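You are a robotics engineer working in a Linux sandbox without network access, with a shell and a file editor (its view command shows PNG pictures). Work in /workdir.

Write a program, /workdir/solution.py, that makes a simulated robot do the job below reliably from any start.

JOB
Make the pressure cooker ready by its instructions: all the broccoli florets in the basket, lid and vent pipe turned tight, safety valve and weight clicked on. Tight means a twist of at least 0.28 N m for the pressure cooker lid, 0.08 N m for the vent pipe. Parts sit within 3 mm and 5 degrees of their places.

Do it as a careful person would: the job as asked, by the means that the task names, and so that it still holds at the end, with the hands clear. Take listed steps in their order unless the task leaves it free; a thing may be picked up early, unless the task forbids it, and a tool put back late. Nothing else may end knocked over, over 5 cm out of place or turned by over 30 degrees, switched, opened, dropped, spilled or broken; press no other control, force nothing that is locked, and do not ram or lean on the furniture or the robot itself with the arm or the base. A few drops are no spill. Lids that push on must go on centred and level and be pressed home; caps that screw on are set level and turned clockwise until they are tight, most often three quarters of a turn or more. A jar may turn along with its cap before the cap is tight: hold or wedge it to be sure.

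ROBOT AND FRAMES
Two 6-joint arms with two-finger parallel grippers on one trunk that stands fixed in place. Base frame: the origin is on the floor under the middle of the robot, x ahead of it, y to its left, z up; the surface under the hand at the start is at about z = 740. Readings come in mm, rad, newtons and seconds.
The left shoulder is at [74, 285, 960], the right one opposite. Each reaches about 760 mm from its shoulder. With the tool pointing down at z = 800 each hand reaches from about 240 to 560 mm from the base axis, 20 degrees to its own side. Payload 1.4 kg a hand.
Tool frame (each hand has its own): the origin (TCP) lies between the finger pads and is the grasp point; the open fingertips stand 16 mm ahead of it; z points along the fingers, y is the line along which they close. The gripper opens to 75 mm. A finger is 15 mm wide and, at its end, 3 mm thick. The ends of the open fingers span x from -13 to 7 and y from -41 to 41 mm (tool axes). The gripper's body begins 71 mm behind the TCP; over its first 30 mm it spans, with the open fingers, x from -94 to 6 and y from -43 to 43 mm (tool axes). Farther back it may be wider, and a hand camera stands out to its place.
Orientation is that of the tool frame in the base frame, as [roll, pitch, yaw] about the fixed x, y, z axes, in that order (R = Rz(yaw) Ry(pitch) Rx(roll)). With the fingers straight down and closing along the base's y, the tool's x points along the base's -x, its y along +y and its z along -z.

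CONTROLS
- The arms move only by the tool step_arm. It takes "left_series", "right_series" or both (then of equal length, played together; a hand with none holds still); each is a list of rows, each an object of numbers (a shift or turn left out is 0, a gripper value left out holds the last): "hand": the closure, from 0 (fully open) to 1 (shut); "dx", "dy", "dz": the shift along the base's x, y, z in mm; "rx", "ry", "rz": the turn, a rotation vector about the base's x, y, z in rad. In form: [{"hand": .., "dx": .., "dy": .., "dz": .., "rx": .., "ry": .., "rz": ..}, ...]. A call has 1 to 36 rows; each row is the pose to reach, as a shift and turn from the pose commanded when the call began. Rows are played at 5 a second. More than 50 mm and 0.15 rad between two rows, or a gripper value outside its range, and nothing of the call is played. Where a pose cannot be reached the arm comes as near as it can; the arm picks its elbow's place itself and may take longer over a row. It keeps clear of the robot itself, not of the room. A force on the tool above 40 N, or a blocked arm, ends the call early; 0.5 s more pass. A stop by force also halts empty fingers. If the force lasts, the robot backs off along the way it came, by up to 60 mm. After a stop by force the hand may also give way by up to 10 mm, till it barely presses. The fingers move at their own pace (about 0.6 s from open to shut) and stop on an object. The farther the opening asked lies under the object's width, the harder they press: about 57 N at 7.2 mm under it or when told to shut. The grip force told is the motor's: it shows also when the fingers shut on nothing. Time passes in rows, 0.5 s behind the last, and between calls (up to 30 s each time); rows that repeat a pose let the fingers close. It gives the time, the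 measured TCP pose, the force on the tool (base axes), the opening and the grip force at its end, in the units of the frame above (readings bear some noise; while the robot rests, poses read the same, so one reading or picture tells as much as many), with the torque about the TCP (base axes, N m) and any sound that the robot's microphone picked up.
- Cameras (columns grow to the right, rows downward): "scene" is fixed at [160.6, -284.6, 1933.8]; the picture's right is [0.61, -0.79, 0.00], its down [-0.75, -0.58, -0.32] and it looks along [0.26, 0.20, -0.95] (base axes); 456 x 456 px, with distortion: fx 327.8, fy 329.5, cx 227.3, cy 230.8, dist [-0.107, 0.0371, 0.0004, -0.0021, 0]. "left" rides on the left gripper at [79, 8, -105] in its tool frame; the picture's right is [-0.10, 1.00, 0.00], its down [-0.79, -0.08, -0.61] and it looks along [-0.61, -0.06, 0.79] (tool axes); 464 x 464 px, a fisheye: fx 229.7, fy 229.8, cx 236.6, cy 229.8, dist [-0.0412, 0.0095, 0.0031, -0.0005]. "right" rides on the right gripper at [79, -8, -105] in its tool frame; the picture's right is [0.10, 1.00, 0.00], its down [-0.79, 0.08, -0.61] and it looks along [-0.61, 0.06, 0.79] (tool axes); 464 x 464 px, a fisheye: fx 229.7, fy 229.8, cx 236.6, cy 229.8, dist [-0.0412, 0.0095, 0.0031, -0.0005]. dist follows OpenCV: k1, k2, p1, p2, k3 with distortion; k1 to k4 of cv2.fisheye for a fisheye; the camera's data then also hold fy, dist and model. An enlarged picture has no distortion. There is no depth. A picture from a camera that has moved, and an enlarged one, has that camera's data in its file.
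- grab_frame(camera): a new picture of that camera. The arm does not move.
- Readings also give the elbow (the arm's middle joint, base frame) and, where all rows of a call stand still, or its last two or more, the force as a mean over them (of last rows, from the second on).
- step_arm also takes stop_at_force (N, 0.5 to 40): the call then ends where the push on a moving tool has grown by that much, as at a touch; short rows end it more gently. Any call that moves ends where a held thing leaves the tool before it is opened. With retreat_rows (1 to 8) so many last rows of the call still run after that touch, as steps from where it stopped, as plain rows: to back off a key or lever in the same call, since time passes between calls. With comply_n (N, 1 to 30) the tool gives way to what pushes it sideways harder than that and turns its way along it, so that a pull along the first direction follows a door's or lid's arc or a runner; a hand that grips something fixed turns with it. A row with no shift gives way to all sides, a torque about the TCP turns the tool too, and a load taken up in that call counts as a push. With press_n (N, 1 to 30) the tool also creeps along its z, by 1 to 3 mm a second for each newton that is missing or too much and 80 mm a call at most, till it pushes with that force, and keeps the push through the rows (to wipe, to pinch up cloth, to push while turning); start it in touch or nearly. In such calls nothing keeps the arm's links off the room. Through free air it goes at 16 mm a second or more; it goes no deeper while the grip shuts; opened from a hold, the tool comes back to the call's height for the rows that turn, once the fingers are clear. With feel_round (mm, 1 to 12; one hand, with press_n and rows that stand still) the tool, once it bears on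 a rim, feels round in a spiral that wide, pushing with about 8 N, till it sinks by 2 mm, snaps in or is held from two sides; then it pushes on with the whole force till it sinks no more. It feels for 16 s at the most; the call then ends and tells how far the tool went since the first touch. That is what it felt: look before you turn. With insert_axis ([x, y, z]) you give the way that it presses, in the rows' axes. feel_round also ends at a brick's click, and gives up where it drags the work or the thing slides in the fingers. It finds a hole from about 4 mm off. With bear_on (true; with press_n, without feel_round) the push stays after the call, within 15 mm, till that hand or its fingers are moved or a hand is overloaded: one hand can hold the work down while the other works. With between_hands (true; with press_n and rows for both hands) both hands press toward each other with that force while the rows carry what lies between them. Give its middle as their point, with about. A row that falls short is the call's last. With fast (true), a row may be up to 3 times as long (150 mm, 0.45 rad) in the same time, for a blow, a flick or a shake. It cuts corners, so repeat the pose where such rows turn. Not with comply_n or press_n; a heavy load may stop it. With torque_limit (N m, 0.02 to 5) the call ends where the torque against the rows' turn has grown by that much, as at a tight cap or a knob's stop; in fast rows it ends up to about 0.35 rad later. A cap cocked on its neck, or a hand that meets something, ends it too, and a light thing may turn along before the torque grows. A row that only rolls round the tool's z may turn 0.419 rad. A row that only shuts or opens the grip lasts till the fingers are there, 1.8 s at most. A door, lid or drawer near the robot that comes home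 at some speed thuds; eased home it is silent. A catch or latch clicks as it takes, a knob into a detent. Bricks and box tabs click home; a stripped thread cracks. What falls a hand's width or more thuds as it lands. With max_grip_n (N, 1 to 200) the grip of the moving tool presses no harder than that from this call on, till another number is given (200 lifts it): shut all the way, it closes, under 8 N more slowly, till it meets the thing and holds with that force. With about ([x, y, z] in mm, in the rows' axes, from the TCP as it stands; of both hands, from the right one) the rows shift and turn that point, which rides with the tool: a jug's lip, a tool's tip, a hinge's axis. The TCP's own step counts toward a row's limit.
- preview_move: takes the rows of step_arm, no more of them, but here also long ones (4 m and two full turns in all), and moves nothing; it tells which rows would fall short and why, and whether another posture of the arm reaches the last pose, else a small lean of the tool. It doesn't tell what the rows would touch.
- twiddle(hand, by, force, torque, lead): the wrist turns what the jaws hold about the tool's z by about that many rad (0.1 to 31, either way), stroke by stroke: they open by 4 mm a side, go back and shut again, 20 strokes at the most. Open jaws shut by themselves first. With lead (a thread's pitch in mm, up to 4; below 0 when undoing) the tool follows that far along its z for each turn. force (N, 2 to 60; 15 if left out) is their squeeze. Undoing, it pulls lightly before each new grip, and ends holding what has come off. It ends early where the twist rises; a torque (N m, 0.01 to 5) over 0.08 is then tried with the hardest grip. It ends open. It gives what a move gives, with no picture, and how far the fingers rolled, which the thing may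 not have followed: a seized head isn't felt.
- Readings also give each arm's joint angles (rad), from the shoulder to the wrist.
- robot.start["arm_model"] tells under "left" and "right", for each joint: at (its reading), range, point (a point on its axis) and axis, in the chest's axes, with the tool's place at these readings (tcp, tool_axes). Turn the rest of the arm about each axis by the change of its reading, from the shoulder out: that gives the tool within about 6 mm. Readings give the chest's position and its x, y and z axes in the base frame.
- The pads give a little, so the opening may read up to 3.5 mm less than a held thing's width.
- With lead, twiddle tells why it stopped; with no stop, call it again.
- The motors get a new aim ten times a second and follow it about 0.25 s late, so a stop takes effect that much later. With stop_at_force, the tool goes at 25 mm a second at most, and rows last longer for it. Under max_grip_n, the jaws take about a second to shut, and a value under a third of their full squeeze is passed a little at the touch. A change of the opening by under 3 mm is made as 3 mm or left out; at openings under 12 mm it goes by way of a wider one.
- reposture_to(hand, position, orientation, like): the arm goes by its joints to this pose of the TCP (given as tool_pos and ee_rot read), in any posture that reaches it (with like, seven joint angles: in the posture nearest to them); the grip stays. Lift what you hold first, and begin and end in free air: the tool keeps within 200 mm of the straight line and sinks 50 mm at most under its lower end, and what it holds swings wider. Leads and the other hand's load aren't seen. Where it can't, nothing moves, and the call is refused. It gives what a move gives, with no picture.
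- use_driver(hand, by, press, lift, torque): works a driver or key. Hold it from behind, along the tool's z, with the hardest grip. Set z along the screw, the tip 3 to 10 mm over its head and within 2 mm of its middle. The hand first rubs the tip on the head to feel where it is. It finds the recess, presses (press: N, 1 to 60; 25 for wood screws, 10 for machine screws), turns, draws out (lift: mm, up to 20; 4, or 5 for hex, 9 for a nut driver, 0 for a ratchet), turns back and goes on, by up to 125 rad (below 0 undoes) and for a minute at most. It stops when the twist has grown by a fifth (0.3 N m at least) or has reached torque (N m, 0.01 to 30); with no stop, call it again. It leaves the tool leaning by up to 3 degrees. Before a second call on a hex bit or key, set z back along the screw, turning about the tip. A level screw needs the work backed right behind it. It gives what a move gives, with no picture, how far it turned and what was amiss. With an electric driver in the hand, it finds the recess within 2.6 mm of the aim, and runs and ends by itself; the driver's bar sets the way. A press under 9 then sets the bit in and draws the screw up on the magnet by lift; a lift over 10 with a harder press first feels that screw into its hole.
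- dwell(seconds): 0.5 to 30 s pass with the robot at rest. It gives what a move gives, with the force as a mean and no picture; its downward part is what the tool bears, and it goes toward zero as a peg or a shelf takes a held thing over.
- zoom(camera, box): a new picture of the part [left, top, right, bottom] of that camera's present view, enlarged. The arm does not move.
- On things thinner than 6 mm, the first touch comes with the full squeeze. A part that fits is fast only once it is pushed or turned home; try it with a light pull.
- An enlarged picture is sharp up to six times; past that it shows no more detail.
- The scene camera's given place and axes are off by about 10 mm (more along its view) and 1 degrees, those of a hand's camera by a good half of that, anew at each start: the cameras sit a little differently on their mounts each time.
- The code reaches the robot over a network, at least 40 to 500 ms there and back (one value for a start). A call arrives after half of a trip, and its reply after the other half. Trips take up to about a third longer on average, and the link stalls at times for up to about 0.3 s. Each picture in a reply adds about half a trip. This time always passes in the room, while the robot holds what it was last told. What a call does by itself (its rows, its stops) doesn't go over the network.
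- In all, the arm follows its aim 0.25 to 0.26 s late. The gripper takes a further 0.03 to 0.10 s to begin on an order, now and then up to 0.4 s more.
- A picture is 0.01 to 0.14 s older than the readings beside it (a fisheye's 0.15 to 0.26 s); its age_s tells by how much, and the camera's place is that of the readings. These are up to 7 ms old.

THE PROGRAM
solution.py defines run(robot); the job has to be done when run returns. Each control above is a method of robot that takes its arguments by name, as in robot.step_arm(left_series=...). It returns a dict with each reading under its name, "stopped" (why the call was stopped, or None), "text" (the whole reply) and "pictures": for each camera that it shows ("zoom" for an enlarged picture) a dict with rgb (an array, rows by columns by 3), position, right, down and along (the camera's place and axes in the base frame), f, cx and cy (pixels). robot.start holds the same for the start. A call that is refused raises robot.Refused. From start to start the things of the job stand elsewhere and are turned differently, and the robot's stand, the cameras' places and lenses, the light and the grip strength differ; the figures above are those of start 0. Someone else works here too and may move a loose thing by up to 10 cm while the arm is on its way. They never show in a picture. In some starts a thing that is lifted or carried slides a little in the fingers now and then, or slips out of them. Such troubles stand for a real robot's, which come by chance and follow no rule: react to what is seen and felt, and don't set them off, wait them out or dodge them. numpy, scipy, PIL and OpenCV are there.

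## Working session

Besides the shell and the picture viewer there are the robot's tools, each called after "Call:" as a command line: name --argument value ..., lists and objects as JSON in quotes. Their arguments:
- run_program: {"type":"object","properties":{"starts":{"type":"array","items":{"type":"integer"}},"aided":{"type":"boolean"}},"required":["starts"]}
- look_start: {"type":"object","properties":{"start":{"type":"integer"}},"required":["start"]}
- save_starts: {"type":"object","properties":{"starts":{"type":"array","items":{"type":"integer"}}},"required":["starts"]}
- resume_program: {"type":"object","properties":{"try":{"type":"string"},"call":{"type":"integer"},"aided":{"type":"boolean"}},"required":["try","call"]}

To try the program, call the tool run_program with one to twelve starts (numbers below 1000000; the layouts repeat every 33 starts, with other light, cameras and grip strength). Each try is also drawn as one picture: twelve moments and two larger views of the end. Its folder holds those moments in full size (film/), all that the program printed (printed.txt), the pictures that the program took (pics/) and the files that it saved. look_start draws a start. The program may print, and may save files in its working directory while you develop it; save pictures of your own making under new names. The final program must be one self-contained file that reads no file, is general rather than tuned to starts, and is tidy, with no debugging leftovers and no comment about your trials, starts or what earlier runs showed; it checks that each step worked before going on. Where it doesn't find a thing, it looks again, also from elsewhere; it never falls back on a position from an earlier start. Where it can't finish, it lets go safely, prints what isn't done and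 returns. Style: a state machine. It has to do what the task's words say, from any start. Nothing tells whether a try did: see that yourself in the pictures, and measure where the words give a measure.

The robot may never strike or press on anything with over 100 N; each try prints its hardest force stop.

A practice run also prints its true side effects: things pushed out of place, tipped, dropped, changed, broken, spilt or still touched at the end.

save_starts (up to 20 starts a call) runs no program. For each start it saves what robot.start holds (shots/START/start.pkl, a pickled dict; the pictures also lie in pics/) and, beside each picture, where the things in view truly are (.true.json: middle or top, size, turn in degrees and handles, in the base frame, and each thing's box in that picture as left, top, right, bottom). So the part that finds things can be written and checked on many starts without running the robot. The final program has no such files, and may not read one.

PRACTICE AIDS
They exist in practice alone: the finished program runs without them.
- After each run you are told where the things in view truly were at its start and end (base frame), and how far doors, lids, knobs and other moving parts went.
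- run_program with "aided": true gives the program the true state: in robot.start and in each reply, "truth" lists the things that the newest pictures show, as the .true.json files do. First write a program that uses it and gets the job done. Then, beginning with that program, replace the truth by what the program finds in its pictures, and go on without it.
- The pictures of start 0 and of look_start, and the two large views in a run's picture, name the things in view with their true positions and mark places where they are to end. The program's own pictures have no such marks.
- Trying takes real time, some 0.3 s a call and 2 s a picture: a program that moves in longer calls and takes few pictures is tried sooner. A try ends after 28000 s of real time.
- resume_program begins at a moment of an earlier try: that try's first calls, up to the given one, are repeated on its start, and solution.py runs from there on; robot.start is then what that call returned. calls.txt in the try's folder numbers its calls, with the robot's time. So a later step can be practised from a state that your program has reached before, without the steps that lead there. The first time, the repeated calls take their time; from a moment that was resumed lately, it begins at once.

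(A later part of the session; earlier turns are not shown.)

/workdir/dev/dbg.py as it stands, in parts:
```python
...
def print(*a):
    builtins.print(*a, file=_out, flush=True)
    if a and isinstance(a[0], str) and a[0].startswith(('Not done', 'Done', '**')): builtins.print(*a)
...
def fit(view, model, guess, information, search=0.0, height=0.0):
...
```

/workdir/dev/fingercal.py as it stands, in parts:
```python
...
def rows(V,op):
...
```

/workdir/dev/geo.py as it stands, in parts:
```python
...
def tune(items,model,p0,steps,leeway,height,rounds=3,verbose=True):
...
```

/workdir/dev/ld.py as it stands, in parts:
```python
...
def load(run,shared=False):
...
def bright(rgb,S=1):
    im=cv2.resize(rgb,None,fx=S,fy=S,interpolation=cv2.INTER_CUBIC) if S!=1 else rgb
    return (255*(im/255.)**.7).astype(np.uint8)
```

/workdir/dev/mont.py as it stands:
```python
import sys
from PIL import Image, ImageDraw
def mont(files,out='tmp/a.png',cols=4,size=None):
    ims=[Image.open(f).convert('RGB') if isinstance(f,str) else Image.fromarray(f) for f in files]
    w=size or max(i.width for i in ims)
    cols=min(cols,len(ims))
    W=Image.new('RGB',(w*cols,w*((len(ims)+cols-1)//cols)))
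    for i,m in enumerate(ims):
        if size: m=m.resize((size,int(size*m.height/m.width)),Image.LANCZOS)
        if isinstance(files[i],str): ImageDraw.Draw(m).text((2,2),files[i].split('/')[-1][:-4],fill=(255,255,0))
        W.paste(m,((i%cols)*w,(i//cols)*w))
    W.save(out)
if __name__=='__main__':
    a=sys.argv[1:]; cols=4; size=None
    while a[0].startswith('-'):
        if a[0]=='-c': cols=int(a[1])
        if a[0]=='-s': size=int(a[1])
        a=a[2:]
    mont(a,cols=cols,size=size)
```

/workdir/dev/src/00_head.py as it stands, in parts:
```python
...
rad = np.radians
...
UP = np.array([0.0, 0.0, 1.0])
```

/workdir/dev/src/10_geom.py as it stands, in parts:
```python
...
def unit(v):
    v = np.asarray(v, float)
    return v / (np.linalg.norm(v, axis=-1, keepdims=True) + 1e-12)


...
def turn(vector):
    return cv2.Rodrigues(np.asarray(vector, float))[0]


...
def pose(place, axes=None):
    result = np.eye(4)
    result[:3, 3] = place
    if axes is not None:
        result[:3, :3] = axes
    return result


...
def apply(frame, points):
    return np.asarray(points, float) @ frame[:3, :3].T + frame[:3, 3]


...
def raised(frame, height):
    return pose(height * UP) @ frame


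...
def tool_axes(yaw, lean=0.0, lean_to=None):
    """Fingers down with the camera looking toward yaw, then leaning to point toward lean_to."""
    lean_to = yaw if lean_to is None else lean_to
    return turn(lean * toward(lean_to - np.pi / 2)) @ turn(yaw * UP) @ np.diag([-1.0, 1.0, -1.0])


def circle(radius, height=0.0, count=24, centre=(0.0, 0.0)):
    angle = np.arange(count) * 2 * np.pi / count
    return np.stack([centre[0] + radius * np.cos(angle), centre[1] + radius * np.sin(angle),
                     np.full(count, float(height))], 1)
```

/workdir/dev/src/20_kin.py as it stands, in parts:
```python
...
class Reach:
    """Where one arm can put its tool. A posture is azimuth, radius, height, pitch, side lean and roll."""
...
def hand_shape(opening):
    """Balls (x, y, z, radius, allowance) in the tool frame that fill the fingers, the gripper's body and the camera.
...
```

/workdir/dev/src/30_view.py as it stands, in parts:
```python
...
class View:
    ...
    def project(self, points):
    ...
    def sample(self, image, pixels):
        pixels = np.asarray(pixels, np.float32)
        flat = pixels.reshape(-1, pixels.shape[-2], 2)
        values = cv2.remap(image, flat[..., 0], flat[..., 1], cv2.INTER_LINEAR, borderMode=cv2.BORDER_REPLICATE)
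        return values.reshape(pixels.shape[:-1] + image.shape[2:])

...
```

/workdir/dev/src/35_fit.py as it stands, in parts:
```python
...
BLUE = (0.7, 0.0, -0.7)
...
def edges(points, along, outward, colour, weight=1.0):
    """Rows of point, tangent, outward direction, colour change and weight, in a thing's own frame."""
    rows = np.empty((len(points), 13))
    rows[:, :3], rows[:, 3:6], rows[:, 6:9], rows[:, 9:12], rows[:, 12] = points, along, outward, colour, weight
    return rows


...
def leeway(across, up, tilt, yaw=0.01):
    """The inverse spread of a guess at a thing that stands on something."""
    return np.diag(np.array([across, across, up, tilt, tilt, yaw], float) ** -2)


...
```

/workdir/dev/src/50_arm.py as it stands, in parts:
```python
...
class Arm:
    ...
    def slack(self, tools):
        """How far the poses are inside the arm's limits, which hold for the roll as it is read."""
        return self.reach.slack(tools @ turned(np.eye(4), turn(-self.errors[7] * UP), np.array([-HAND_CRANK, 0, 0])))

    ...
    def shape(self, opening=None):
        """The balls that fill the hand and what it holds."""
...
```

View /workdir/tmp/a.png

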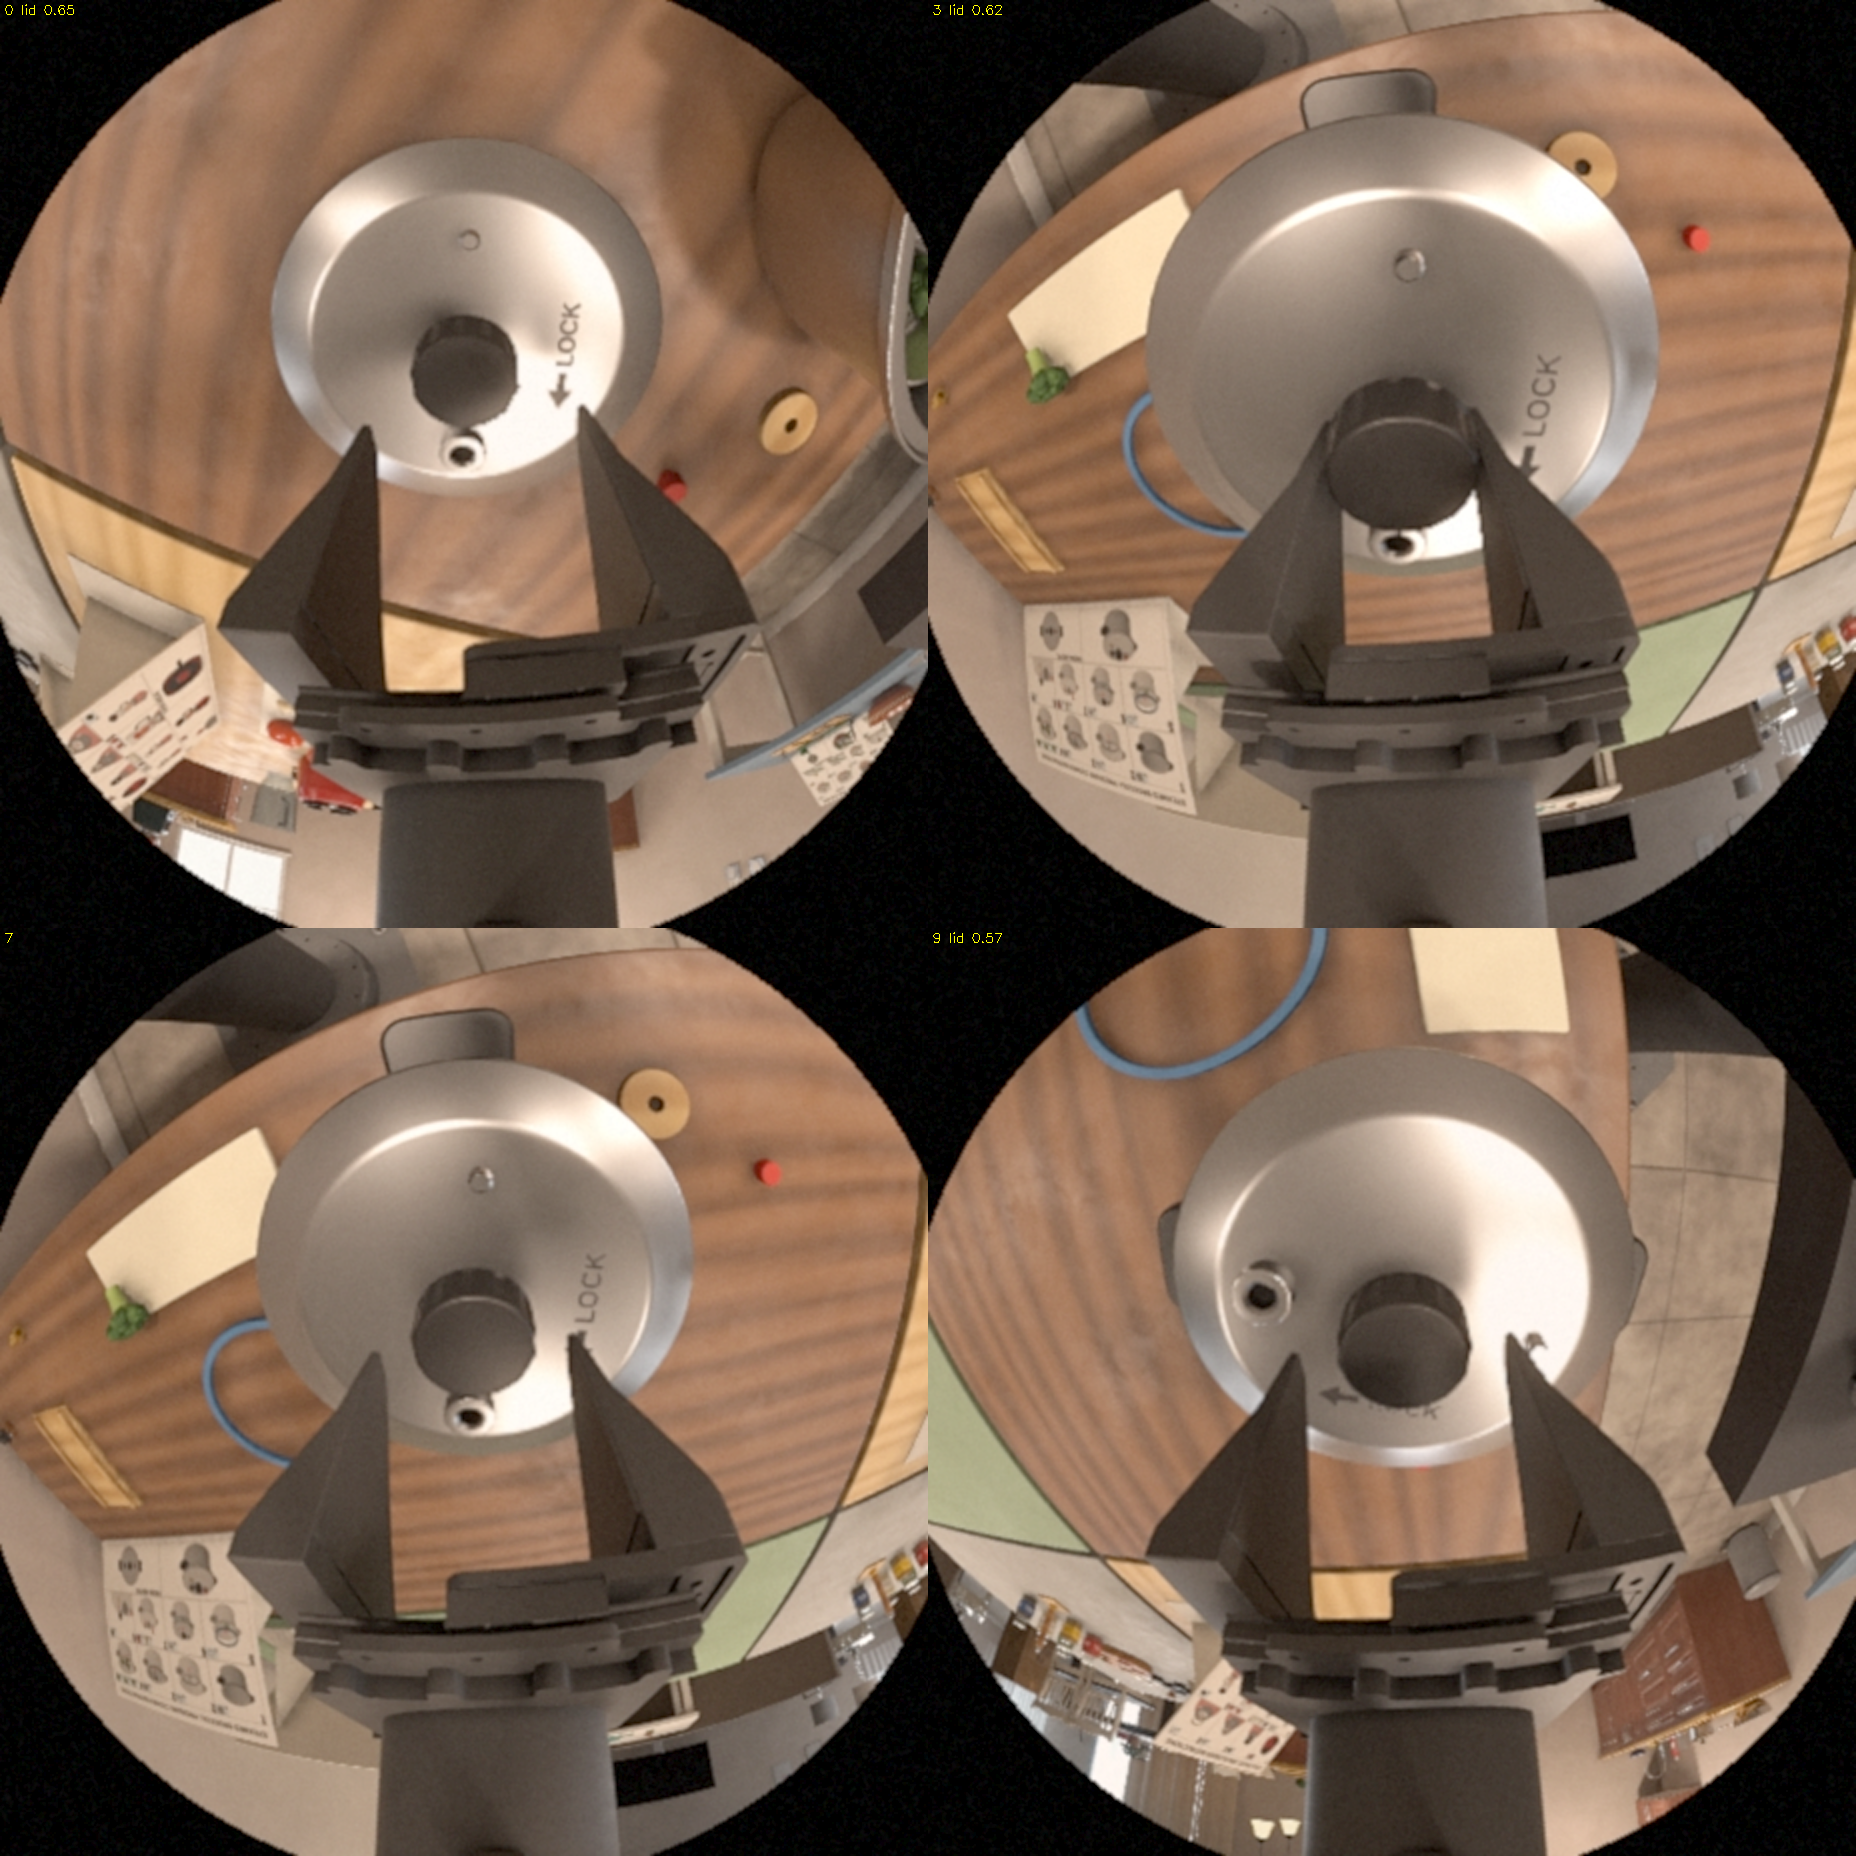

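```bash
cd /workdir; grep -v '^   #' runs/013_start0/debug.txt | tail -50; grep floret runs/013_start0/debug.txt | tail -20; tail -3 runs/013_start0/calls.txt; head -5 runs/014_start0/calls.txt; ls runs/013_start0
```

```text
== put_trivet call 87 cpu 0
   plan trivet: left cost 1.4 lean 10 roll 0 spot None
   shut 3.5 force 57.1 moved [0.6 0.4 0.6] F [-0.1 -0.2 -0.1]
   align 116.99999999999989 off [-3.   3.5  8.3]
   align 116.99999999999989 off [-0.1 -0.  -0.1]
   seated trivet [2.2 1.3 2.3] 0.4589118399852458
   shut 3.5 force 56.8 moved [-0.   0.2 -0.1] F [-0.2 -0.5  0.8]
   seated trivet [-0.5  1.   1.6] 0.826771853823044
== put_basket call 126 cpu 1
   plan basket: left cost 5.3 lean 30 roll -3 spot None
   shut 16.7 force 56.8 moved [-0.5  0.1  0.7] F [ 0.4 -1.2  1.5]
   align 92.0 off [-2.   0.8  6.9]
   align 92.0 off [-1.3 -0.6 -0.2]
   align 92.0 off [ 0.  -0.2 -0.3]
   seated basket [ 0.2 -2.  32.1] 0.2899499471897959
   shut 16.7 force 56.8 moved [0.1 0.1 0.1] F [-0.1 -0.3  0. ]
   seated basket [-0.3 -0.2 32.7] 0.4665519485070818
== put_florets call 164 cpu 2
   plan floret: left cost 3.4 lean 0 roll -51 spot None
   shut 43.5 force 6.7 moved [-0.1 -0.5  0. ] F [-0.8  1.4  0.3]
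   align 89.00000000000011 off [0.7 1.5 8.6]
   align 89.00000000000011 off [-0.2  0.3 -0.4]
   plan floret: left cost 21.2 lean 12 roll -5 spot (array([328., 555., 740.]), '')
   shut 34.8 force 5.2 moved [-0.  -0.   0.4] F [0.8 0.  0.9]
   plan floret: left cost 7.8 lean 0 roll 15 spot None
   shut 42.1 force 5.9 moved [-0.3 -0.6 -0.2] F [ 0.   0.  -0.2]
   align 89.0 off [1.  2.  7.2]
   align 89.0 off [ 0.7 -0.  -0.8]
   plan floret: left cost 8.4 lean 0 roll 80 spot None
   shut 43.5 force 5.0 moved [ 0.3 -0.2  0.8] F [-0.5 -0.4 -0.3]
   align 89.00000000000023 off [2.8 3.7 9.9]
   align 89.00000000000023 off [-0.7 -1.2 -0.2]
   align 89.00000000000023 off [-1.1  0.2 -0.1]
== put_ring call 261 cpu 5
   plan ring: right cost 18.6 lean 0 roll -0 spot (array([508.,  24., 740.]), '')
   shut 7.3 force 29.2 moved [-0.1  0.4 -0.5] F [1.6 0.9 0.3]
   plan ring: left cost 6.5 lean 0 roll 42 spot None
   shut 6.2 force 51.0 moved [-0.6 -0.5 -1. ] F [0.7 0.1 0.6]
   align 12.000000000000227 off [-0.3  2.  10. ]
   align 12.000000000000227 off [-2.5 -0.1 -9.5]
   align 12.000000000000227 off [ 2.9 -0.3  8.1]
   seated ring [ -1.5   2.  112.6] 0.8523501379331577
== put_lid call 305 cpu 6
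== put_florets call 164 cpu 2
   #15 floret (array([262.7, -46.8, 740. ]), -115) ([265.0, -39.0, 759.0], -83.0, 49, array([-8.1, -1.3, 19. ]))
   plan floret: left cost 3.4 lean 0 roll -51 spot None
   #16 floret (array([262.6, -48.5, 740. ]), -117) ([265.0, -39.0, 759.0], -83.0, 49, array([-9.6, -2.3, 19. ]))
   #17 floret (array([263. , -48.2, 740. ]), -118) ([265.0, -39.0, 759.0], -83.0, 49, array([-9.1, -2.5, 19. ]))
   #20 floret (array([340.8,  86.7, 748. ]), -4) ([330.0, 85.0, 768.0], -1.0, 0, array([-10.6,  -2.4,  20. ]))
   plan floret: left cost 21.2 lean 12 roll -5 spot (array([328., 555., 740.]), '')
   #21 floret (array([338.7,  87.3, 748. ]), -3) ([330.0, 85.0, 768.0], -1.0, 0, array([-8.6, -2.7, 20. ]))
   #22 floret (array([339.4,  86.7, 748. ]), -5) ([330.0, 85.0, 768.0], -1.0, 0, array([-9.2, -2.4, 20. ]))
   plan floret: left cost 7.8 lean 0 roll 15 spot None
   #23 floret (array([325.7, 554.4, 740. ]), 90) ([324.0, 543.0, 760.0], 78.0, 0, array([-11.4,   1.6,  20. ]))
   #24 floret (array([327.7, 557.5, 740. ]), 82) ([324.0, 543.0, 760.0], 78.0, 0, array([-14.9,   1.6,  20. ]))
   #27 floret (array([368.9, -67.5, 748. ]), 16) ([359.0, -73.0, 768.0], 25.0, 0, array([-11.1,  -2.7,  20. ]))
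   plan floret: left cost 8.4 lean 0 roll 80 spot None
   #28 floret (array([367.7, -68.4, 748. ]), 16) ([359.0, -73.0, 768.0], 25.0, 0, array([-9.6, -2.1, 20. ]))
   #29 floret (array([369.5, -68.1, 748. ]), 17) ([359.0, -73.0, 768.0], 25.0, 0, array([-11.5,  -1.6,  20. ]))
303 508.2 s step_arm
304 511.9 s step_arm
305 511.9 s grab_frame
1 1.6 s step_arm
2 4.0 s step_arm
3 4.1 s grab_frame
4 4.3 s zoom
5 8.2 s step_arm
calls.txt
debug.txt
film
film.png
log.pkl
pics
printed.txt
solution.py
state_087_put_trivet.pkl
state_126_put_basket.pkl
state_164_put_florets.pkl
state_261_put_ring.pkl
state_305_put_lid.pkl
```

View /workdir/runs/013_start0/film.png

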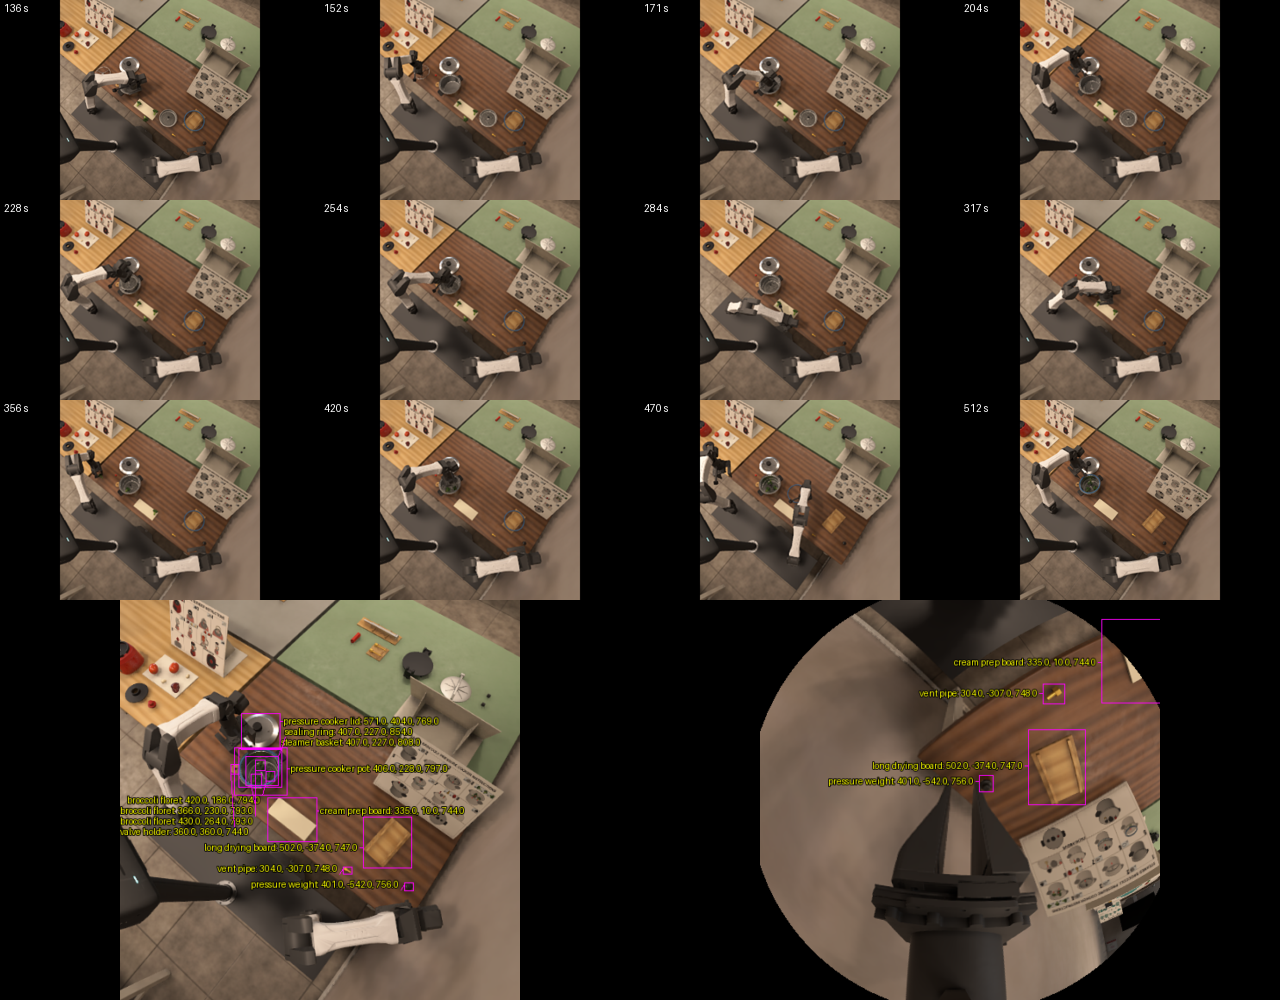

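```bash
cd /workdir; head -12 runs/014_start0/debug.txt; diff <(head -305 runs/013_start0/calls.txt) <(head -305 runs/014_start0/calls.txt) | head -20; sed -n '300,310p' runs/014_start0/calls.txt; ls runs/013_start0/pics | tail -3;  ls runs/014_start0/film
```

```text
   plan lid: left cost 2.7 lean 0 roll 104 spot None
   #0 lid s0.65 v0.93 at [572.8 408.1 739.6] tilt [-0.3 -0.5] d [ 3.2  3.8 -0.4] true [571.0, 404.0, 769.0] y-68 t0 err [ 1.6  3.8 -0.4]
   #1 lid s0.62 v0.90 at [572.8 408.2 739.9] tilt [-0.3  0.1] d [0.2 0.4 0.4] true [571.0, 404.0, 769.0] y-68 t0 err [ 1.7  4.3 -0.1]
   shut 42.7 force 56.5 moved [-0.9  0.2 -0.6] F [2.6 2.1 0.2]
   #2 lid s0.63 v0.78 at [570.7 410.  765.6] tilt [ 0.6 -0.1] d [1.  0.2 1.7] true [568.0, 407.0, 792.0] y-68 t1 err [3.  3.  2.6]
   #3 lid s0.62 v0.77 at [410.7 230.6 882.1] tilt [-0.3  0.9] d [-0.1  0.9  0.2] true [409.0, 231.0, 909.0] y161 t1 err [1.5 0.1 2.1]
   truth [('pot', [406.0, 227.0, 797.0], -12.0, 0), ('lid', [409.0, 231.0, 909.0], 161.0, 1)]
   above z 912.9 [407.7 230.2] F [ 1.4 -0.3 -3.2] T [-20.  20.  30.] roll -1 open 42.7
   truth [('pot', [406.0, 227.0, 797.0], -12.0, 0), ('lid', [405.0, 229.0, 892.0], 160.0, 1)]
   lidz 121.8 z 910.3 [407.1 230. ] F [-1.4 -0.2 -4.5] T [-30.  40.  20.] roll -1 open 42.7
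   lidz 120.7 z 909.2 [407.1 230.3] F [ 1.3 -0.3 -4. ] T [  0.  10. -20.] roll -1 open 42.7
   lidz 119.1 z 907.6 [407.4 230. ] F [ 0.1 -0.6 -4.1] T [10. 20. 10.] roll -1 open 42.7
148,305c148,305
< 148 239.7 s step_arm
< 149 241.2 s step_arm
< 150 243.2 s step_arm
< 151 247.6 s step_arm
< 152 247.7 s grab_frame
< 153 252.2 s step_arm
< 154 254.3 s step_arm
< 155 255.7 s step_arm
< 156 256.9 s step_arm
< 157 258.3 s step_arm
< 158 259.5 s step_arm
< 159 260.7 s step_arm
< 160 261.9 s step_arm
< 161 263.4 s step_arm
< 162 265.4 s step_arm
< 163 269.9 s step_arm
< 164 269.9 s grab_frame
< 165 276.1 s step_arm
< 166 276.2 s zoom
300 485.3 s step_arm
301 486.7 s step_arm
302 488.1 s step_arm
303 489.7 s step_arm
304 491.6 s step_arm
305 491.7 s grab_frame
306 493.1 s step_arm
307 500.1 s step_arm
308 500.2 s grab_frame
309 502.2 s step_arm
310 502.3 s grab_frame
341_left.png
348_left.json
348_left.png
00_136s.png
01_152s.png
02_184s.png
03_204s.png
04_228s.png
05_270s.png
06_300s.png
07_353s.png
08_392s.png
09_436s.png
10_514s.png
11_566s.png
```

View /workdir/runs/014_start0/film.png

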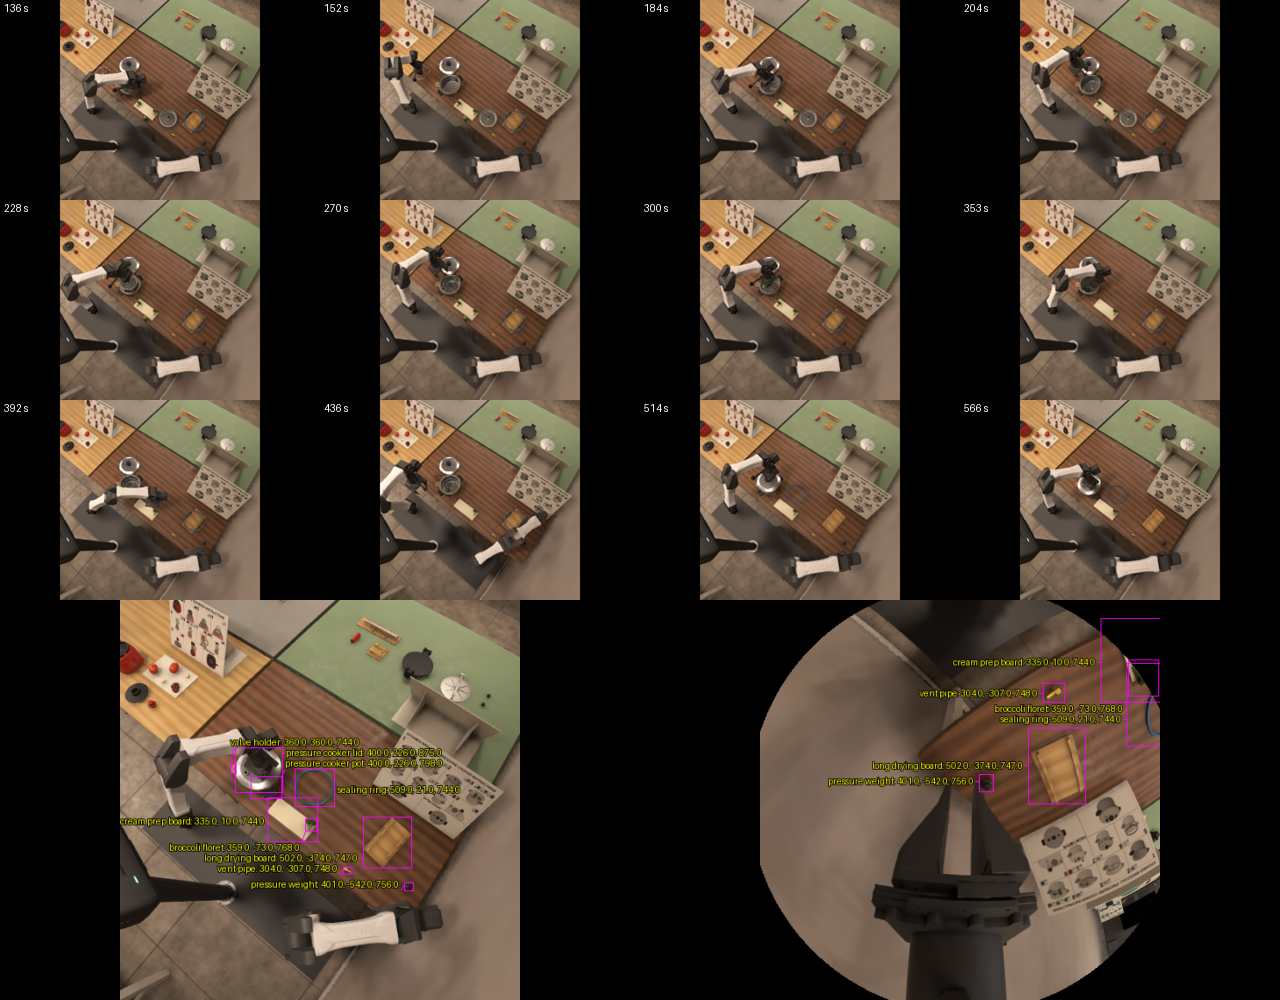

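```bash
cd /workdir; paste <(sed -n '140,156p' runs/013_start0/calls.txt) <(sed -n '140,156p' runs/014_start0/calls.txt)
cat dev/geo.py | head -60; cat dev/ld.py
```

```text
140 227.9 s grab_frame	140 227.9 s grab_frame
141 229.2 s step_arm	141 229.2 s step_arm
142 229.3 s grab_frame	142 229.3 s grab_frame
143 230.7 s step_arm	143 230.7 s step_arm
144 231.9 s step_arm	144 231.9 s step_arm
145 234.3 s step_arm	145 234.3 s step_arm
146 235.5 s step_arm	146 235.5 s step_arm
147 236.7 s step_arm	147 236.7 s step_arm
148 239.7 s step_arm	148 239.5 s step_arm
149 241.2 s step_arm	149 240.9 s step_arm
150 243.2 s step_arm	150 243.0 s step_arm
151 247.6 s step_arm	151 247.4 s step_arm
152 247.7 s grab_frame	152 247.5 s grab_frame
153 252.2 s step_arm	153 252.0 s step_arm
154 254.3 s step_arm	154 254.1 s step_arm
155 255.7 s step_arm	155 255.5 s step_arm
156 256.9 s step_arm	156 256.7 s step_arm
import sys; sys.path.insert(0,'dev')
from ld import *
import ld
VERB=1
def calibrated(run):
    L=load(run)
    for s in ('left','right'):
        e=[e for e in L if e['side']==s and e['tag']=='tips75'][0]
        e['v'].clear=np.pad(np.ones((e['v'].size-6,)*2,np.uint8),3)
        F=fit(e['v'],lambda eye:finger_edges(e['opening']),e['tool'],(12,12,.008,.008),search=9)
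        if VERB: print('cal',s,round(F.score,2),(inverse(e['tool'])@F.frame)[:3,3])
        M=inverse(F.frame)@e['v'].camera
        for e in L:
            if e['side']==s: e['mount']=M; e['v']=View(e['pic'],e['tool']@M,e['tool'],e['opening'])
    return L
def scan(items,rr,zz,colour,st=.5,n=5,flt=None):
    R=np.arange(*rr,st); Z=np.arange(*zz,st); S=np.zeros((len(Z),len(R))); A=circle(1,0,72)
    for v,F in items:
        im=v.sharp; gx=cv2.Sobel(im,cv2.CV_32F,1,0)/4; gy=cv2.Sobel(im,cv2.CV_32F,0,1)/4
        for i,z in enumerate(Z):
            X=apply(F,R[:,None,None]*A+z*UP); u=v.project(X); t=unit(np.roll(u,1,1)-np.roll(u,-1,1)); nrm=t[...,::-1]*[1,-1]
            nrm*=np.sign(np.sum(nrm*(u-u.mean(1,keepdims=True)),-1,keepdims=True))
            g=v.sample(gx,u)*nrm[...,:1]+v.sample(gy,u)*nrm[...,1:]
            r=np.maximum(g@np.array(colour),0) if any(colour) else np.linalg.norm(g,axis=-1)*.45
            m=v.shows(u); S[i]+=np.sum(r/(r+.15)*m,1)/(m.sum(1)+5)/len(items)
    m=(S==ndimage.maximum_filter(S,5)); i,j=np.nonzero(m); o=np.argsort(-S[i,j])[:n]
    return [(round(float(R[j[k]]),2),round(float(Z[i[k]]),2),round(float(S[i[k],j[k]]),2)) for k in o]
def show(v,F,model,S=1):
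    im=bright(v.rgb,S); r=model(apply(inverse(F),v.eye)); u=v.project(apply(F,r[:,:3]))
    for p in u[v.shows(u)]: cv2.circle(im,tuple(int(round(k)) for k in (p+.5)*S-.5),0 if S==1 else 1,(0,255,0),-1)
    return im
def blob(v,col,thr):
    c=v.logs(2)@np.array(col); c=np.median(c)-c
    m=(c>thr)&(v.clear>0); n,lab,st,ce=cv2.connectedComponentsWithStats(m.astype(np.uint8)); i=1+np.argmax(st[1:,4]); return ce[i],st[i,4]
def tune(items,model,p0,steps,leeway,height,rounds=3,verbose=True):
    p=np.array(p0,float); steps=np.array(steps,float)
    def ev(p,its):
        Fs=[fit(v,lambda eye:model(eye,*p),g,leeway,height=height) for v,g in its]; return np.mean([F.score for F in Fs]),Fs
    best,Fs=ev(p,items)
    for r in range(rounds):
        for i in range(len(p)):
            for sg in (1,-1):
                moved=False
                while steps[i]:
                    q=p.copy(); q[i]+=sg*steps[i]; s,F2=ev(q,items)
                    if s>best+1e-4: p,best,Fs,moved=q,s,F2,True
                    else: break
                if moved: break
        steps/=2
        if verbose: print(p,round(best,3))
    return p,Fs
import sys, pickle, glob; sys.path.insert(0,'/workdir'); sys.path.insert(0,'/workdir/dev')
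import numpy as np, cv2
np.set_printoptions(precision=2, suppress=True, linewidth=200)
for f in sorted(glob.glob('/workdir/dev/src/*.py')): exec(compile(open(f).read(),f,'exec'))
from mont import mont
class FakeArm(Arm):
    reading=None; opening=None
    def __init__(self,side,mount,errors=None):
        self.side=side; self.reach=Reach([60,300 if side=='left' else -300,960]); self.mount=mount; self.errors=np.zeros(14) if errors is None else errors
def load(run,shared=False):
    L=pickle.load(open('/workdir/runs/%s/log.pkl'%run,'rb')); arms={}
    for e in L:
        if 'pic' not in e: continue
        e['pic']['rgb']=cv2.imdecode(e['pic']['rgb'],1); e['run']=run
        a=arms.setdefault(e['side'],FakeArm(e['side'],e['mount'])) if shared else FakeArm(e['side'],e['mount'],e.get('errors'))
        a.reading=e['tool']; a.opening=e['opening']; e['arm']=a
        e['v']=View(e['pic'],a)
    return L
def truths(L):
    T={}
    for e in L:
        for t in e['truth'] or []: T[(t['name'].split()[-1] if 'board' not in t['name'] else t['name'].split()[1],tuple(t['centre']))]=t
    return T
def dots(im,v,X,col=(0,255,0),S=1):
    for u in v.project(X):
        if np.all(np.abs(u)<5000):
            u=np.round((u+.5)*S-.5).astype(int)
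            if 0<=u[0]<im.shape[1] and 0<=u[1]<im.shape[0]: im[u[1],u[0]]=col
def bright(rgb,S=1):
    im=cv2.resize(rgb,None,fx=S,fy=S,interpolation=cv2.INTER_CUBIC) if S!=1 else rgb
    return (255*(im/255.)**.7).astype(np.uint8)
```

```bash
cd /workdir; grep -A22 'put_ring' runs/013_start0/debug.txt | cut -c1-170; python3 - <<'E'
import sys; sys.path.insert(0,'dev')
from ld import *
L=load('013_start0'); print(len(L))
ims=[bright(L[i]['v'].rgb,3)[150:950,300:1100] for i in (len(L)-1,len(L)-3)]
cv2.imwrite('tmp/a.png',np.hstack(ims)[...,::-1])
E
```

```text
== put_ring call 261 cpu 5
   plan ring: right cost 18.6 lean 0 roll -0 spot (array([508.,  24., 740.]), '')
   #34 ring s0.83 v0.90 at [ 501.8 -373.8  758.9] tilt [0.2 0.3] d [ 0.2 -1.8  3.9] true [502.0, -374.0, 759.0] y-96 t0 err [-0.2  0.2  4.4]
   #35 ring s0.82 v0.86 at [ 502.2 -374.   757.3] tilt [0.1 0.4] d [ 0.3 -0.5 -0.1] true [502.0, -374.0, 759.0] y-96 t0 err [ 0.2 -0.   2.8]
   shut 7.3 force 29.2 moved [-0.1  0.4 -0.5] F [1.6 0.9 0.3]
   #36 ring s0.76 v0.76 at [ 505.7 -375.1  783. ] tilt [0. 0.] d [ 3.  -1.  -0.3] true [506.0, -376.0, 788.0] y-99 t0 err [-0.3  0.9 -0.5]
   #37 ring s0.84 v0.76 at [506.1  23.6 768. ] tilt [0.3 0.2] d [-0.5  0.   0.2] true [506.0, 21.0, 770.0] y-108 t1 err [0.1 2.7 2.5]
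   plan ring: left cost 6.5 lean 0 roll 42 spot None
   #38 ring s0.81 v0.89 at [507.7  21.4 742.5] tilt [0.3 0.1] d [-0.3 -2.6  2.5] true [508.0, 21.0, 744.0] y-108 t0 err [-0.2  0.4  3. ]
   #39 ring s0.77 v0.84 at [507.8  21.3 742.8] tilt [0.4 0.3] d [-0.  -0.1  0.5] true [508.0, 21.0, 744.0] y-108 t0 err [-0.2  0.3  3.3]
   shut 6.2 force 51.0 moved [-0.6 -0.5 -1. ] F [0.7 0.1 0.6]
   #40 ring s0.80 v0.74 at [508.2  22.1 769.3] tilt [0.3 0.4] d [1.8 0.7 0.2] true [508.0, 21.0, 771.0] y-107 t0 err [0.2 1.2 2.8]
   #41 ring s0.72 v0.74 at [407.9 230.  872. ] tilt [ 0.4 -0.5] d [ 0.1  0.1 -0. ] true [407.0, 229.0, 875.0] y-119 t1 err [0.9 1.  1.5]
   #41 pot s0.49 v0.81 at [408.3 228.4 740.1] tilt [-0.4 -0.1] d [ 1.9 -2.3 -0.8] true [407.0, 228.0, 797.0] y-12 t0 err [0.9 0.3 0.1]
   align 12.000000000000227 off [-0.3  2.  10. ]
   #42 ring s0.60 v0.74 at [407.8 227.9 861.9] tilt [-0.5  0. ] d [0.  0.  0.3] true [407.0, 227.0, 864.0] y-119 t1 err [0.8 0.9 2.4]
   #42 pot s0.56 v0.76 at [412.7 224.8 749.5] tilt [-1.3  1.2] d [ 4.3 -3.6  9.5] true [407.0, 228.0, 797.0] y-12 t0 err [ 4.4 -2.1  9.5]
   align 12.000000000000227 off [-2.5 -0.1 -9.5]
   #43 ring s0.73 v0.74 at [410.6 227.4 870.8] tilt [-1.6  0.6] d [-0.  -0.1 -0.1] true [409.0, 226.0, 872.0] y-119 t2 err [1.5 1.4 3.3]
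   #43 pot s0.51 v0.82 at [409.9 226.9 740.7] tilt [-0.8  0.8] d [-2.8  2.1 -8.9] true [407.0, 228.0, 797.0] y-12 t0 err [ 2.1 -0.3  0.7]
   align 12.000000000000227 off [ 2.9 -0.3  8.1]
   #44 pot s0.56 v1.00 at [408.3 228.7 740.4] tilt [-0.5  0.5] d [-1.6  1.8 -0.2] true [406.0, 228.0, 797.0] y-12 t0 err [1.8 1.2 0.4]
   #44 ring s0.77 v1.00 at [408.4 227.5 853.1] tilt [-0.6 -0.3] d [ 0.5 -0.3 -1.2] true [407.0, 227.0, 854.0] y-119 t0 err [1.3 0.5 3.6]
45
```

View /workdir/tmp/a.png

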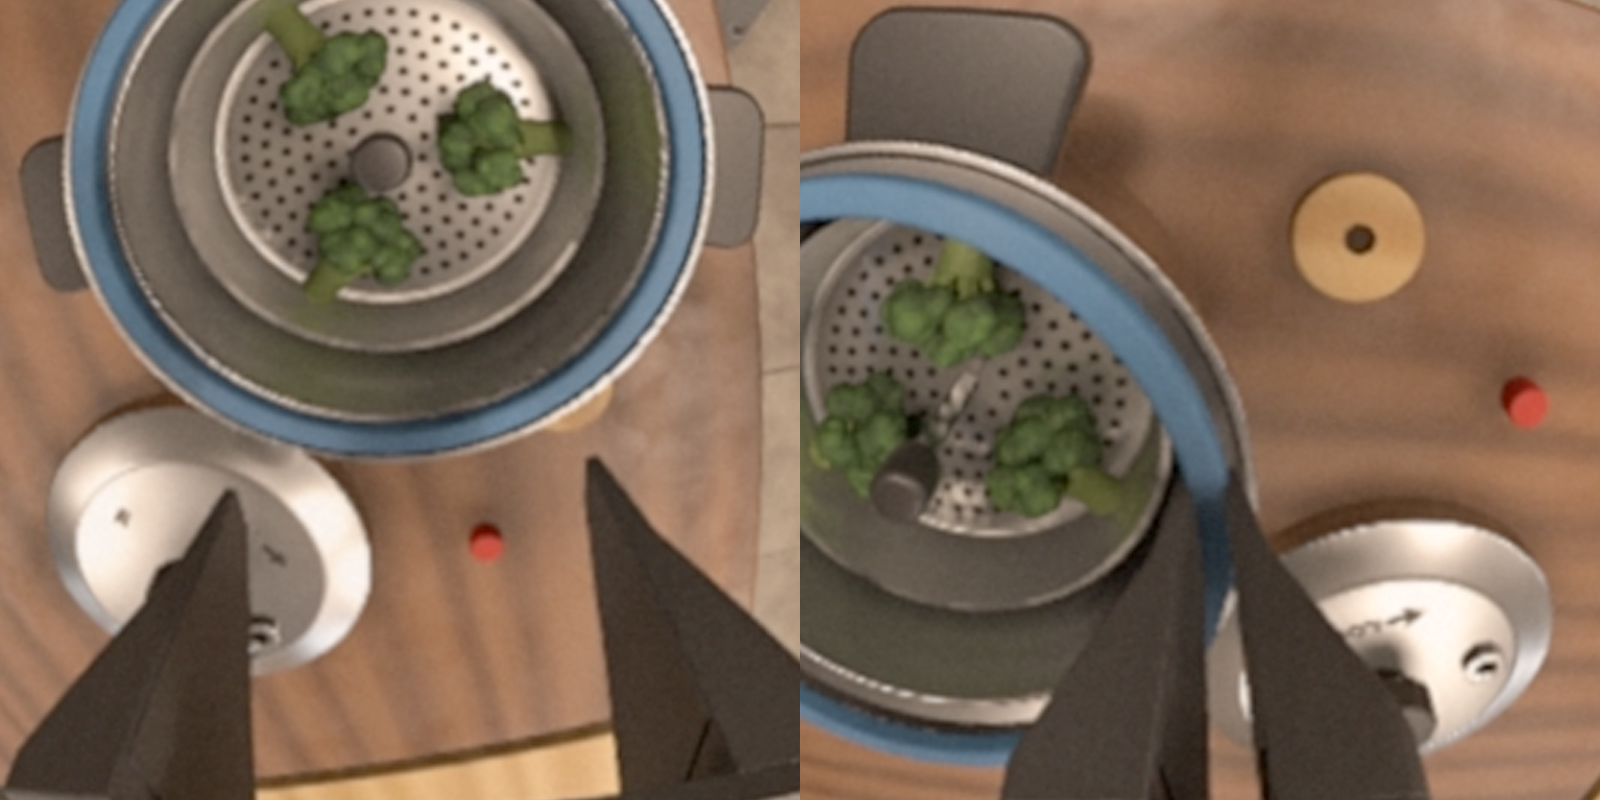

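```bash
cd /workdir; cat > tmp/t20.py <<'E'
import sys; sys.path.insert(0,'dev')
from geo import *
L=load('013_start0')
def band(eye,R,w,h,c):
    out=circle(1.0,0,60); along=np.cross(UP,out); mid=R*out+h/2*UP
    side=unit(np.cross(along,mid-eye)); rows=[]
    for s in (-side,side):
        p=mid+np.sign(np.sum(s*out,1,keepdims=True))*(w/2-c)*out+np.sign(s[:,2:])*(h/2-c)*UP+c*s
        rows.append(edges(p,along,s,BLUE))
    return np.vstack(rows)
items=[(L[i]['v'],[f for f in L[i]['fits'] if f['name']=='ring'][0]['frame']) for i in (34,35,37,38,39,40,41,44)]
items=[(v,raised(F,-3)) for v,F in items]
p,Fs=tune(items,band,[83.5,7,9,1.5],[0,.5,0,.6],leeway(3,3,.03),4.5,rounds=2)
for (v,F0),F in zip(items,Fs): print(F.place-F0[:3,3],round(F.score,2))
E
python3 tmp/t20.py
```

```text
[83.5  7.5  9.   2.1] 0.777
[83.5  8.   9.   2.4] 0.802
[1.34 0.63 0.79] 0.79
[1.34 0.65 1.15] 0.78
[1.38 0.28 1.63] 0.82
[ 1.27 -0.67  0.93] 0.82
[ 1.28 -0.66  1.27] 0.82
[ 1.26 -0.61  1.6 ] 0.84
[ 1.11 -0.64  1.75] 0.78
[0.21 0.07 0.68] 0.77
```

```bash
cd /workdir; cat > tmp/t21.py <<'E'
import sys,json,glob; sys.path.insert(0,'dev')
from ld import *
for s in range(12):
    T={}
    for f in glob.glob('shots/%d/pics/*.true.json'%s):
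        d=json.load(open(f)); d=d if isinstance(d,list) else d['things']
        for t in d: T[t['name'].split()[-1]]=t
    out=[]
    for n,foot in (('lid',300),('pot',300),('trivet',300),('valve',300),('holder',300),('pipe',-300),('weight',-300),('basket',300)):
        if n in T:
            c=T[n]['centre']; out.append('%s(%d,%d)D%d%s'%(n[:3],c[0],c[1],np.hypot(c[0]-60,c[1]-foot),'L' if T[n]['tilt']>45 else ''))
    print(s,' '.join(out))
r=Reach([60,300,960])
for lean in (40,50,55,60,65,70,75,80):
    for roll in (90,):
        for D in range(800,500,-2):
            T=pose([60+D,300,766],turn([0,-rad(lean),0])@tool_axes(rad(roll)))@pose([0,0,-16])
            if r.slack(T)>4: break
        b=hand_shape(0); c=apply(T,b[:,:3]); print(lean,roll,'tip reach',D,'low',np.sort(c[:,2]-b[:,3]-740)[[0,2,4,8,12]])
E
python3 tmp/t21.py
```

```text
0 lid(571,404)D521 pot(632,84)D611 tri(430,215)D379 val(292,248)D237 hol(360,360)D305 pip(304,-307)D244L wei(401,-542)D418 bas(385,-190)D587
1 lid(740,280)D680 pot(620,10)D630 tri(479,215)D427 val(466,430)D426 hol(460,360)D404 pip(486,-396)D436L wei(431,-359)D375 bas(485,-190)D648
2 lid(745,379)D689 pot(629,102)D602 tri(443,353)D386 val(362,582)D413 hol(410,510)D408 pip(361,-196)D318L wei(448,-274)D388 bas(404,-78)D511
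3 lid(668,444)D624 pot(520,160)D480 tri(417,362)D362 val(494,583)D518 hol(360,510)D366 pip(505,-37)D516L wei(388,-223)D336 bas(362,-50)D462
4 lid(720,348)D661 pot(520,60)D518 tri(377,272)D318 val(522,322)D462 hol(360,410)D319 pip(405,-336)D346L wei(353,-319)D293 bas(373,-147)D545
5 lid(540,392)D488 pot(562,63)D555 tri(380,260)D322 val(313,466)D302 hol(360,410)D319 pip(360,-265)D302L wei(343,-316)D283 bas(385,-140)D547
6 lid(754,295)D694 pot(626,8)D636 tri(469,339)D410 val(580,349)D522 hol(410,460)D384 pip(390,-226)D338L wei(419,-361)D364 bas(435,-90)D541
7 lid(665,478)D630 pot(620,160)D577 tri(508,383)D455 val(398,560)D426 hol(460,510)D451 pip(420,-239)D365L wei(378,-192)D335 bas(485,-40)D544
8 lid(646,339)D587 pot(520,10)D543 tri(389,207)D341 val(371,356)D316 hol(371,356)D316 pip(395,-352)D339L wei(321,-392)D276 bas(431,-194)D617
9 lid(671,343)D612 pot(570,10)D586 tri(430,210)D380 val(351,377)D301 hol(410,360)D355 pip(397,-333)D338L wei(449,-391)D399 bas(435,-190)D617
10 lid(543,340)D484 pot(478,98)D464 tri(325,311)D265 val(227,453)D226 hol(310,460)D296 pip(338,-234)D285L wei(333,-318)D273 bas(297,-121)D483
11 lid(790,476)D750 pot(620,60)D609 tri(554,275)D494 val(513,461)D480 hol(460,410)D414 pip(445,-260)D387L wei(456,-341)D398 bas(474,-146)D608
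40 90 tip reach 688 low [24.33 31.44 34.01 47.08 58.79]
50 90 tip reach 718 low [23.78 29.47 32.53 41.75 46.58]
55 90 tip reach 730 low [23.49 28.39 31.67 37.32 43.21]
60 90 tip reach 740 low [23.2  27.27 30.73 32.74 37.29]
65 90 tip reach 748 low [22.91 26.1  26.37 28.04 29.9 ]
70 90 tip reach 752 low [18.5  18.5  22.62 24.91 28.67]
75 90 tip reach 754 low [ 9.01  9.01 16.35 23.69 25.23]
80 90 tip reach 752 low [-0.45 -0.45  9.5  19.65 22.04]
```

```bash
cd /workdir; cat > tmp/t22.py <<'E'
import sys; sys.path.insert(0,'dev')
from geo import *
L=load('014_start0'); items=[]
for i,e in enumerate(L):
    t=[t for t in e['truth'] if t['name'].endswith('lid')]
    if not t: continue
    t=t[0]; v=e['v']
    F=fit(v,lid_edges,pose(np.array(t['centre'])-[0,0,29],turn(rad(t['yaw'])*UP)),leeway(5,5,.02,.001),6,14)
    items.append((v,F.frame)); print(i,round(F.score,2),F.place,t['yaw'])
ims=[]
g=np.stack(np.meshgrid(np.arange(-80,80,.5),np.arange(80,-80,-.5)),-1)
for v,F in [items[k] for k in (0,1,3,7,8,9,11,12,13,14,15,16)]:
    X=apply(F,np.dstack([g,np.full(g.shape[:2],26.)])); im=bright(v.sample(v.rgb,v.project(X)))
    im[160,:]=im[:,160]=(0,255,0); ims.append(im)
cv2.imwrite('tmp/a.png',np.vstack([np.hstack(ims[i:i+4]) for i in (0,4,8)])[...,::-1])
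E
python3 tmp/t22.py
```

```text
0 0.65 [572.75 408.08 739.7 ] -68.0
1 0.62 [572.78 408.17 739.89] -68.0
2 0.65 [570.72 410.06 765.58] -68.0
3 0.61 [410.66 230.7  882.09] 161.0
4 0.62 [410.71 230.72 882.06] 161.0
5 0.62 [407.66 229.54 864.91] 160.0
6 0.62 [407.55 229.6  847.69] 160.0
7 0.62 [406.97 228.89 849.15] 160.0
8 0.57 [407.86 229.24 847.53] 160.0
9 0.56 [407.58 228.21 848.19] 160.0
10 0.57 [408.22 228.46 848.63] 160.0
11 0.59 [408.14 227.86 847.6 ] 129.0
12 0.59 [408.95 227.62 847.78] 100.0
13 0.61 [410.74 225.65 847.98] 70.0
14 0.6 [406.36 225.48 847.86] 40.0
15 0.6 [401.06 227.75 848.18] 10.0
16 0.55 [403.05 228.46 848.74] -20.0
```

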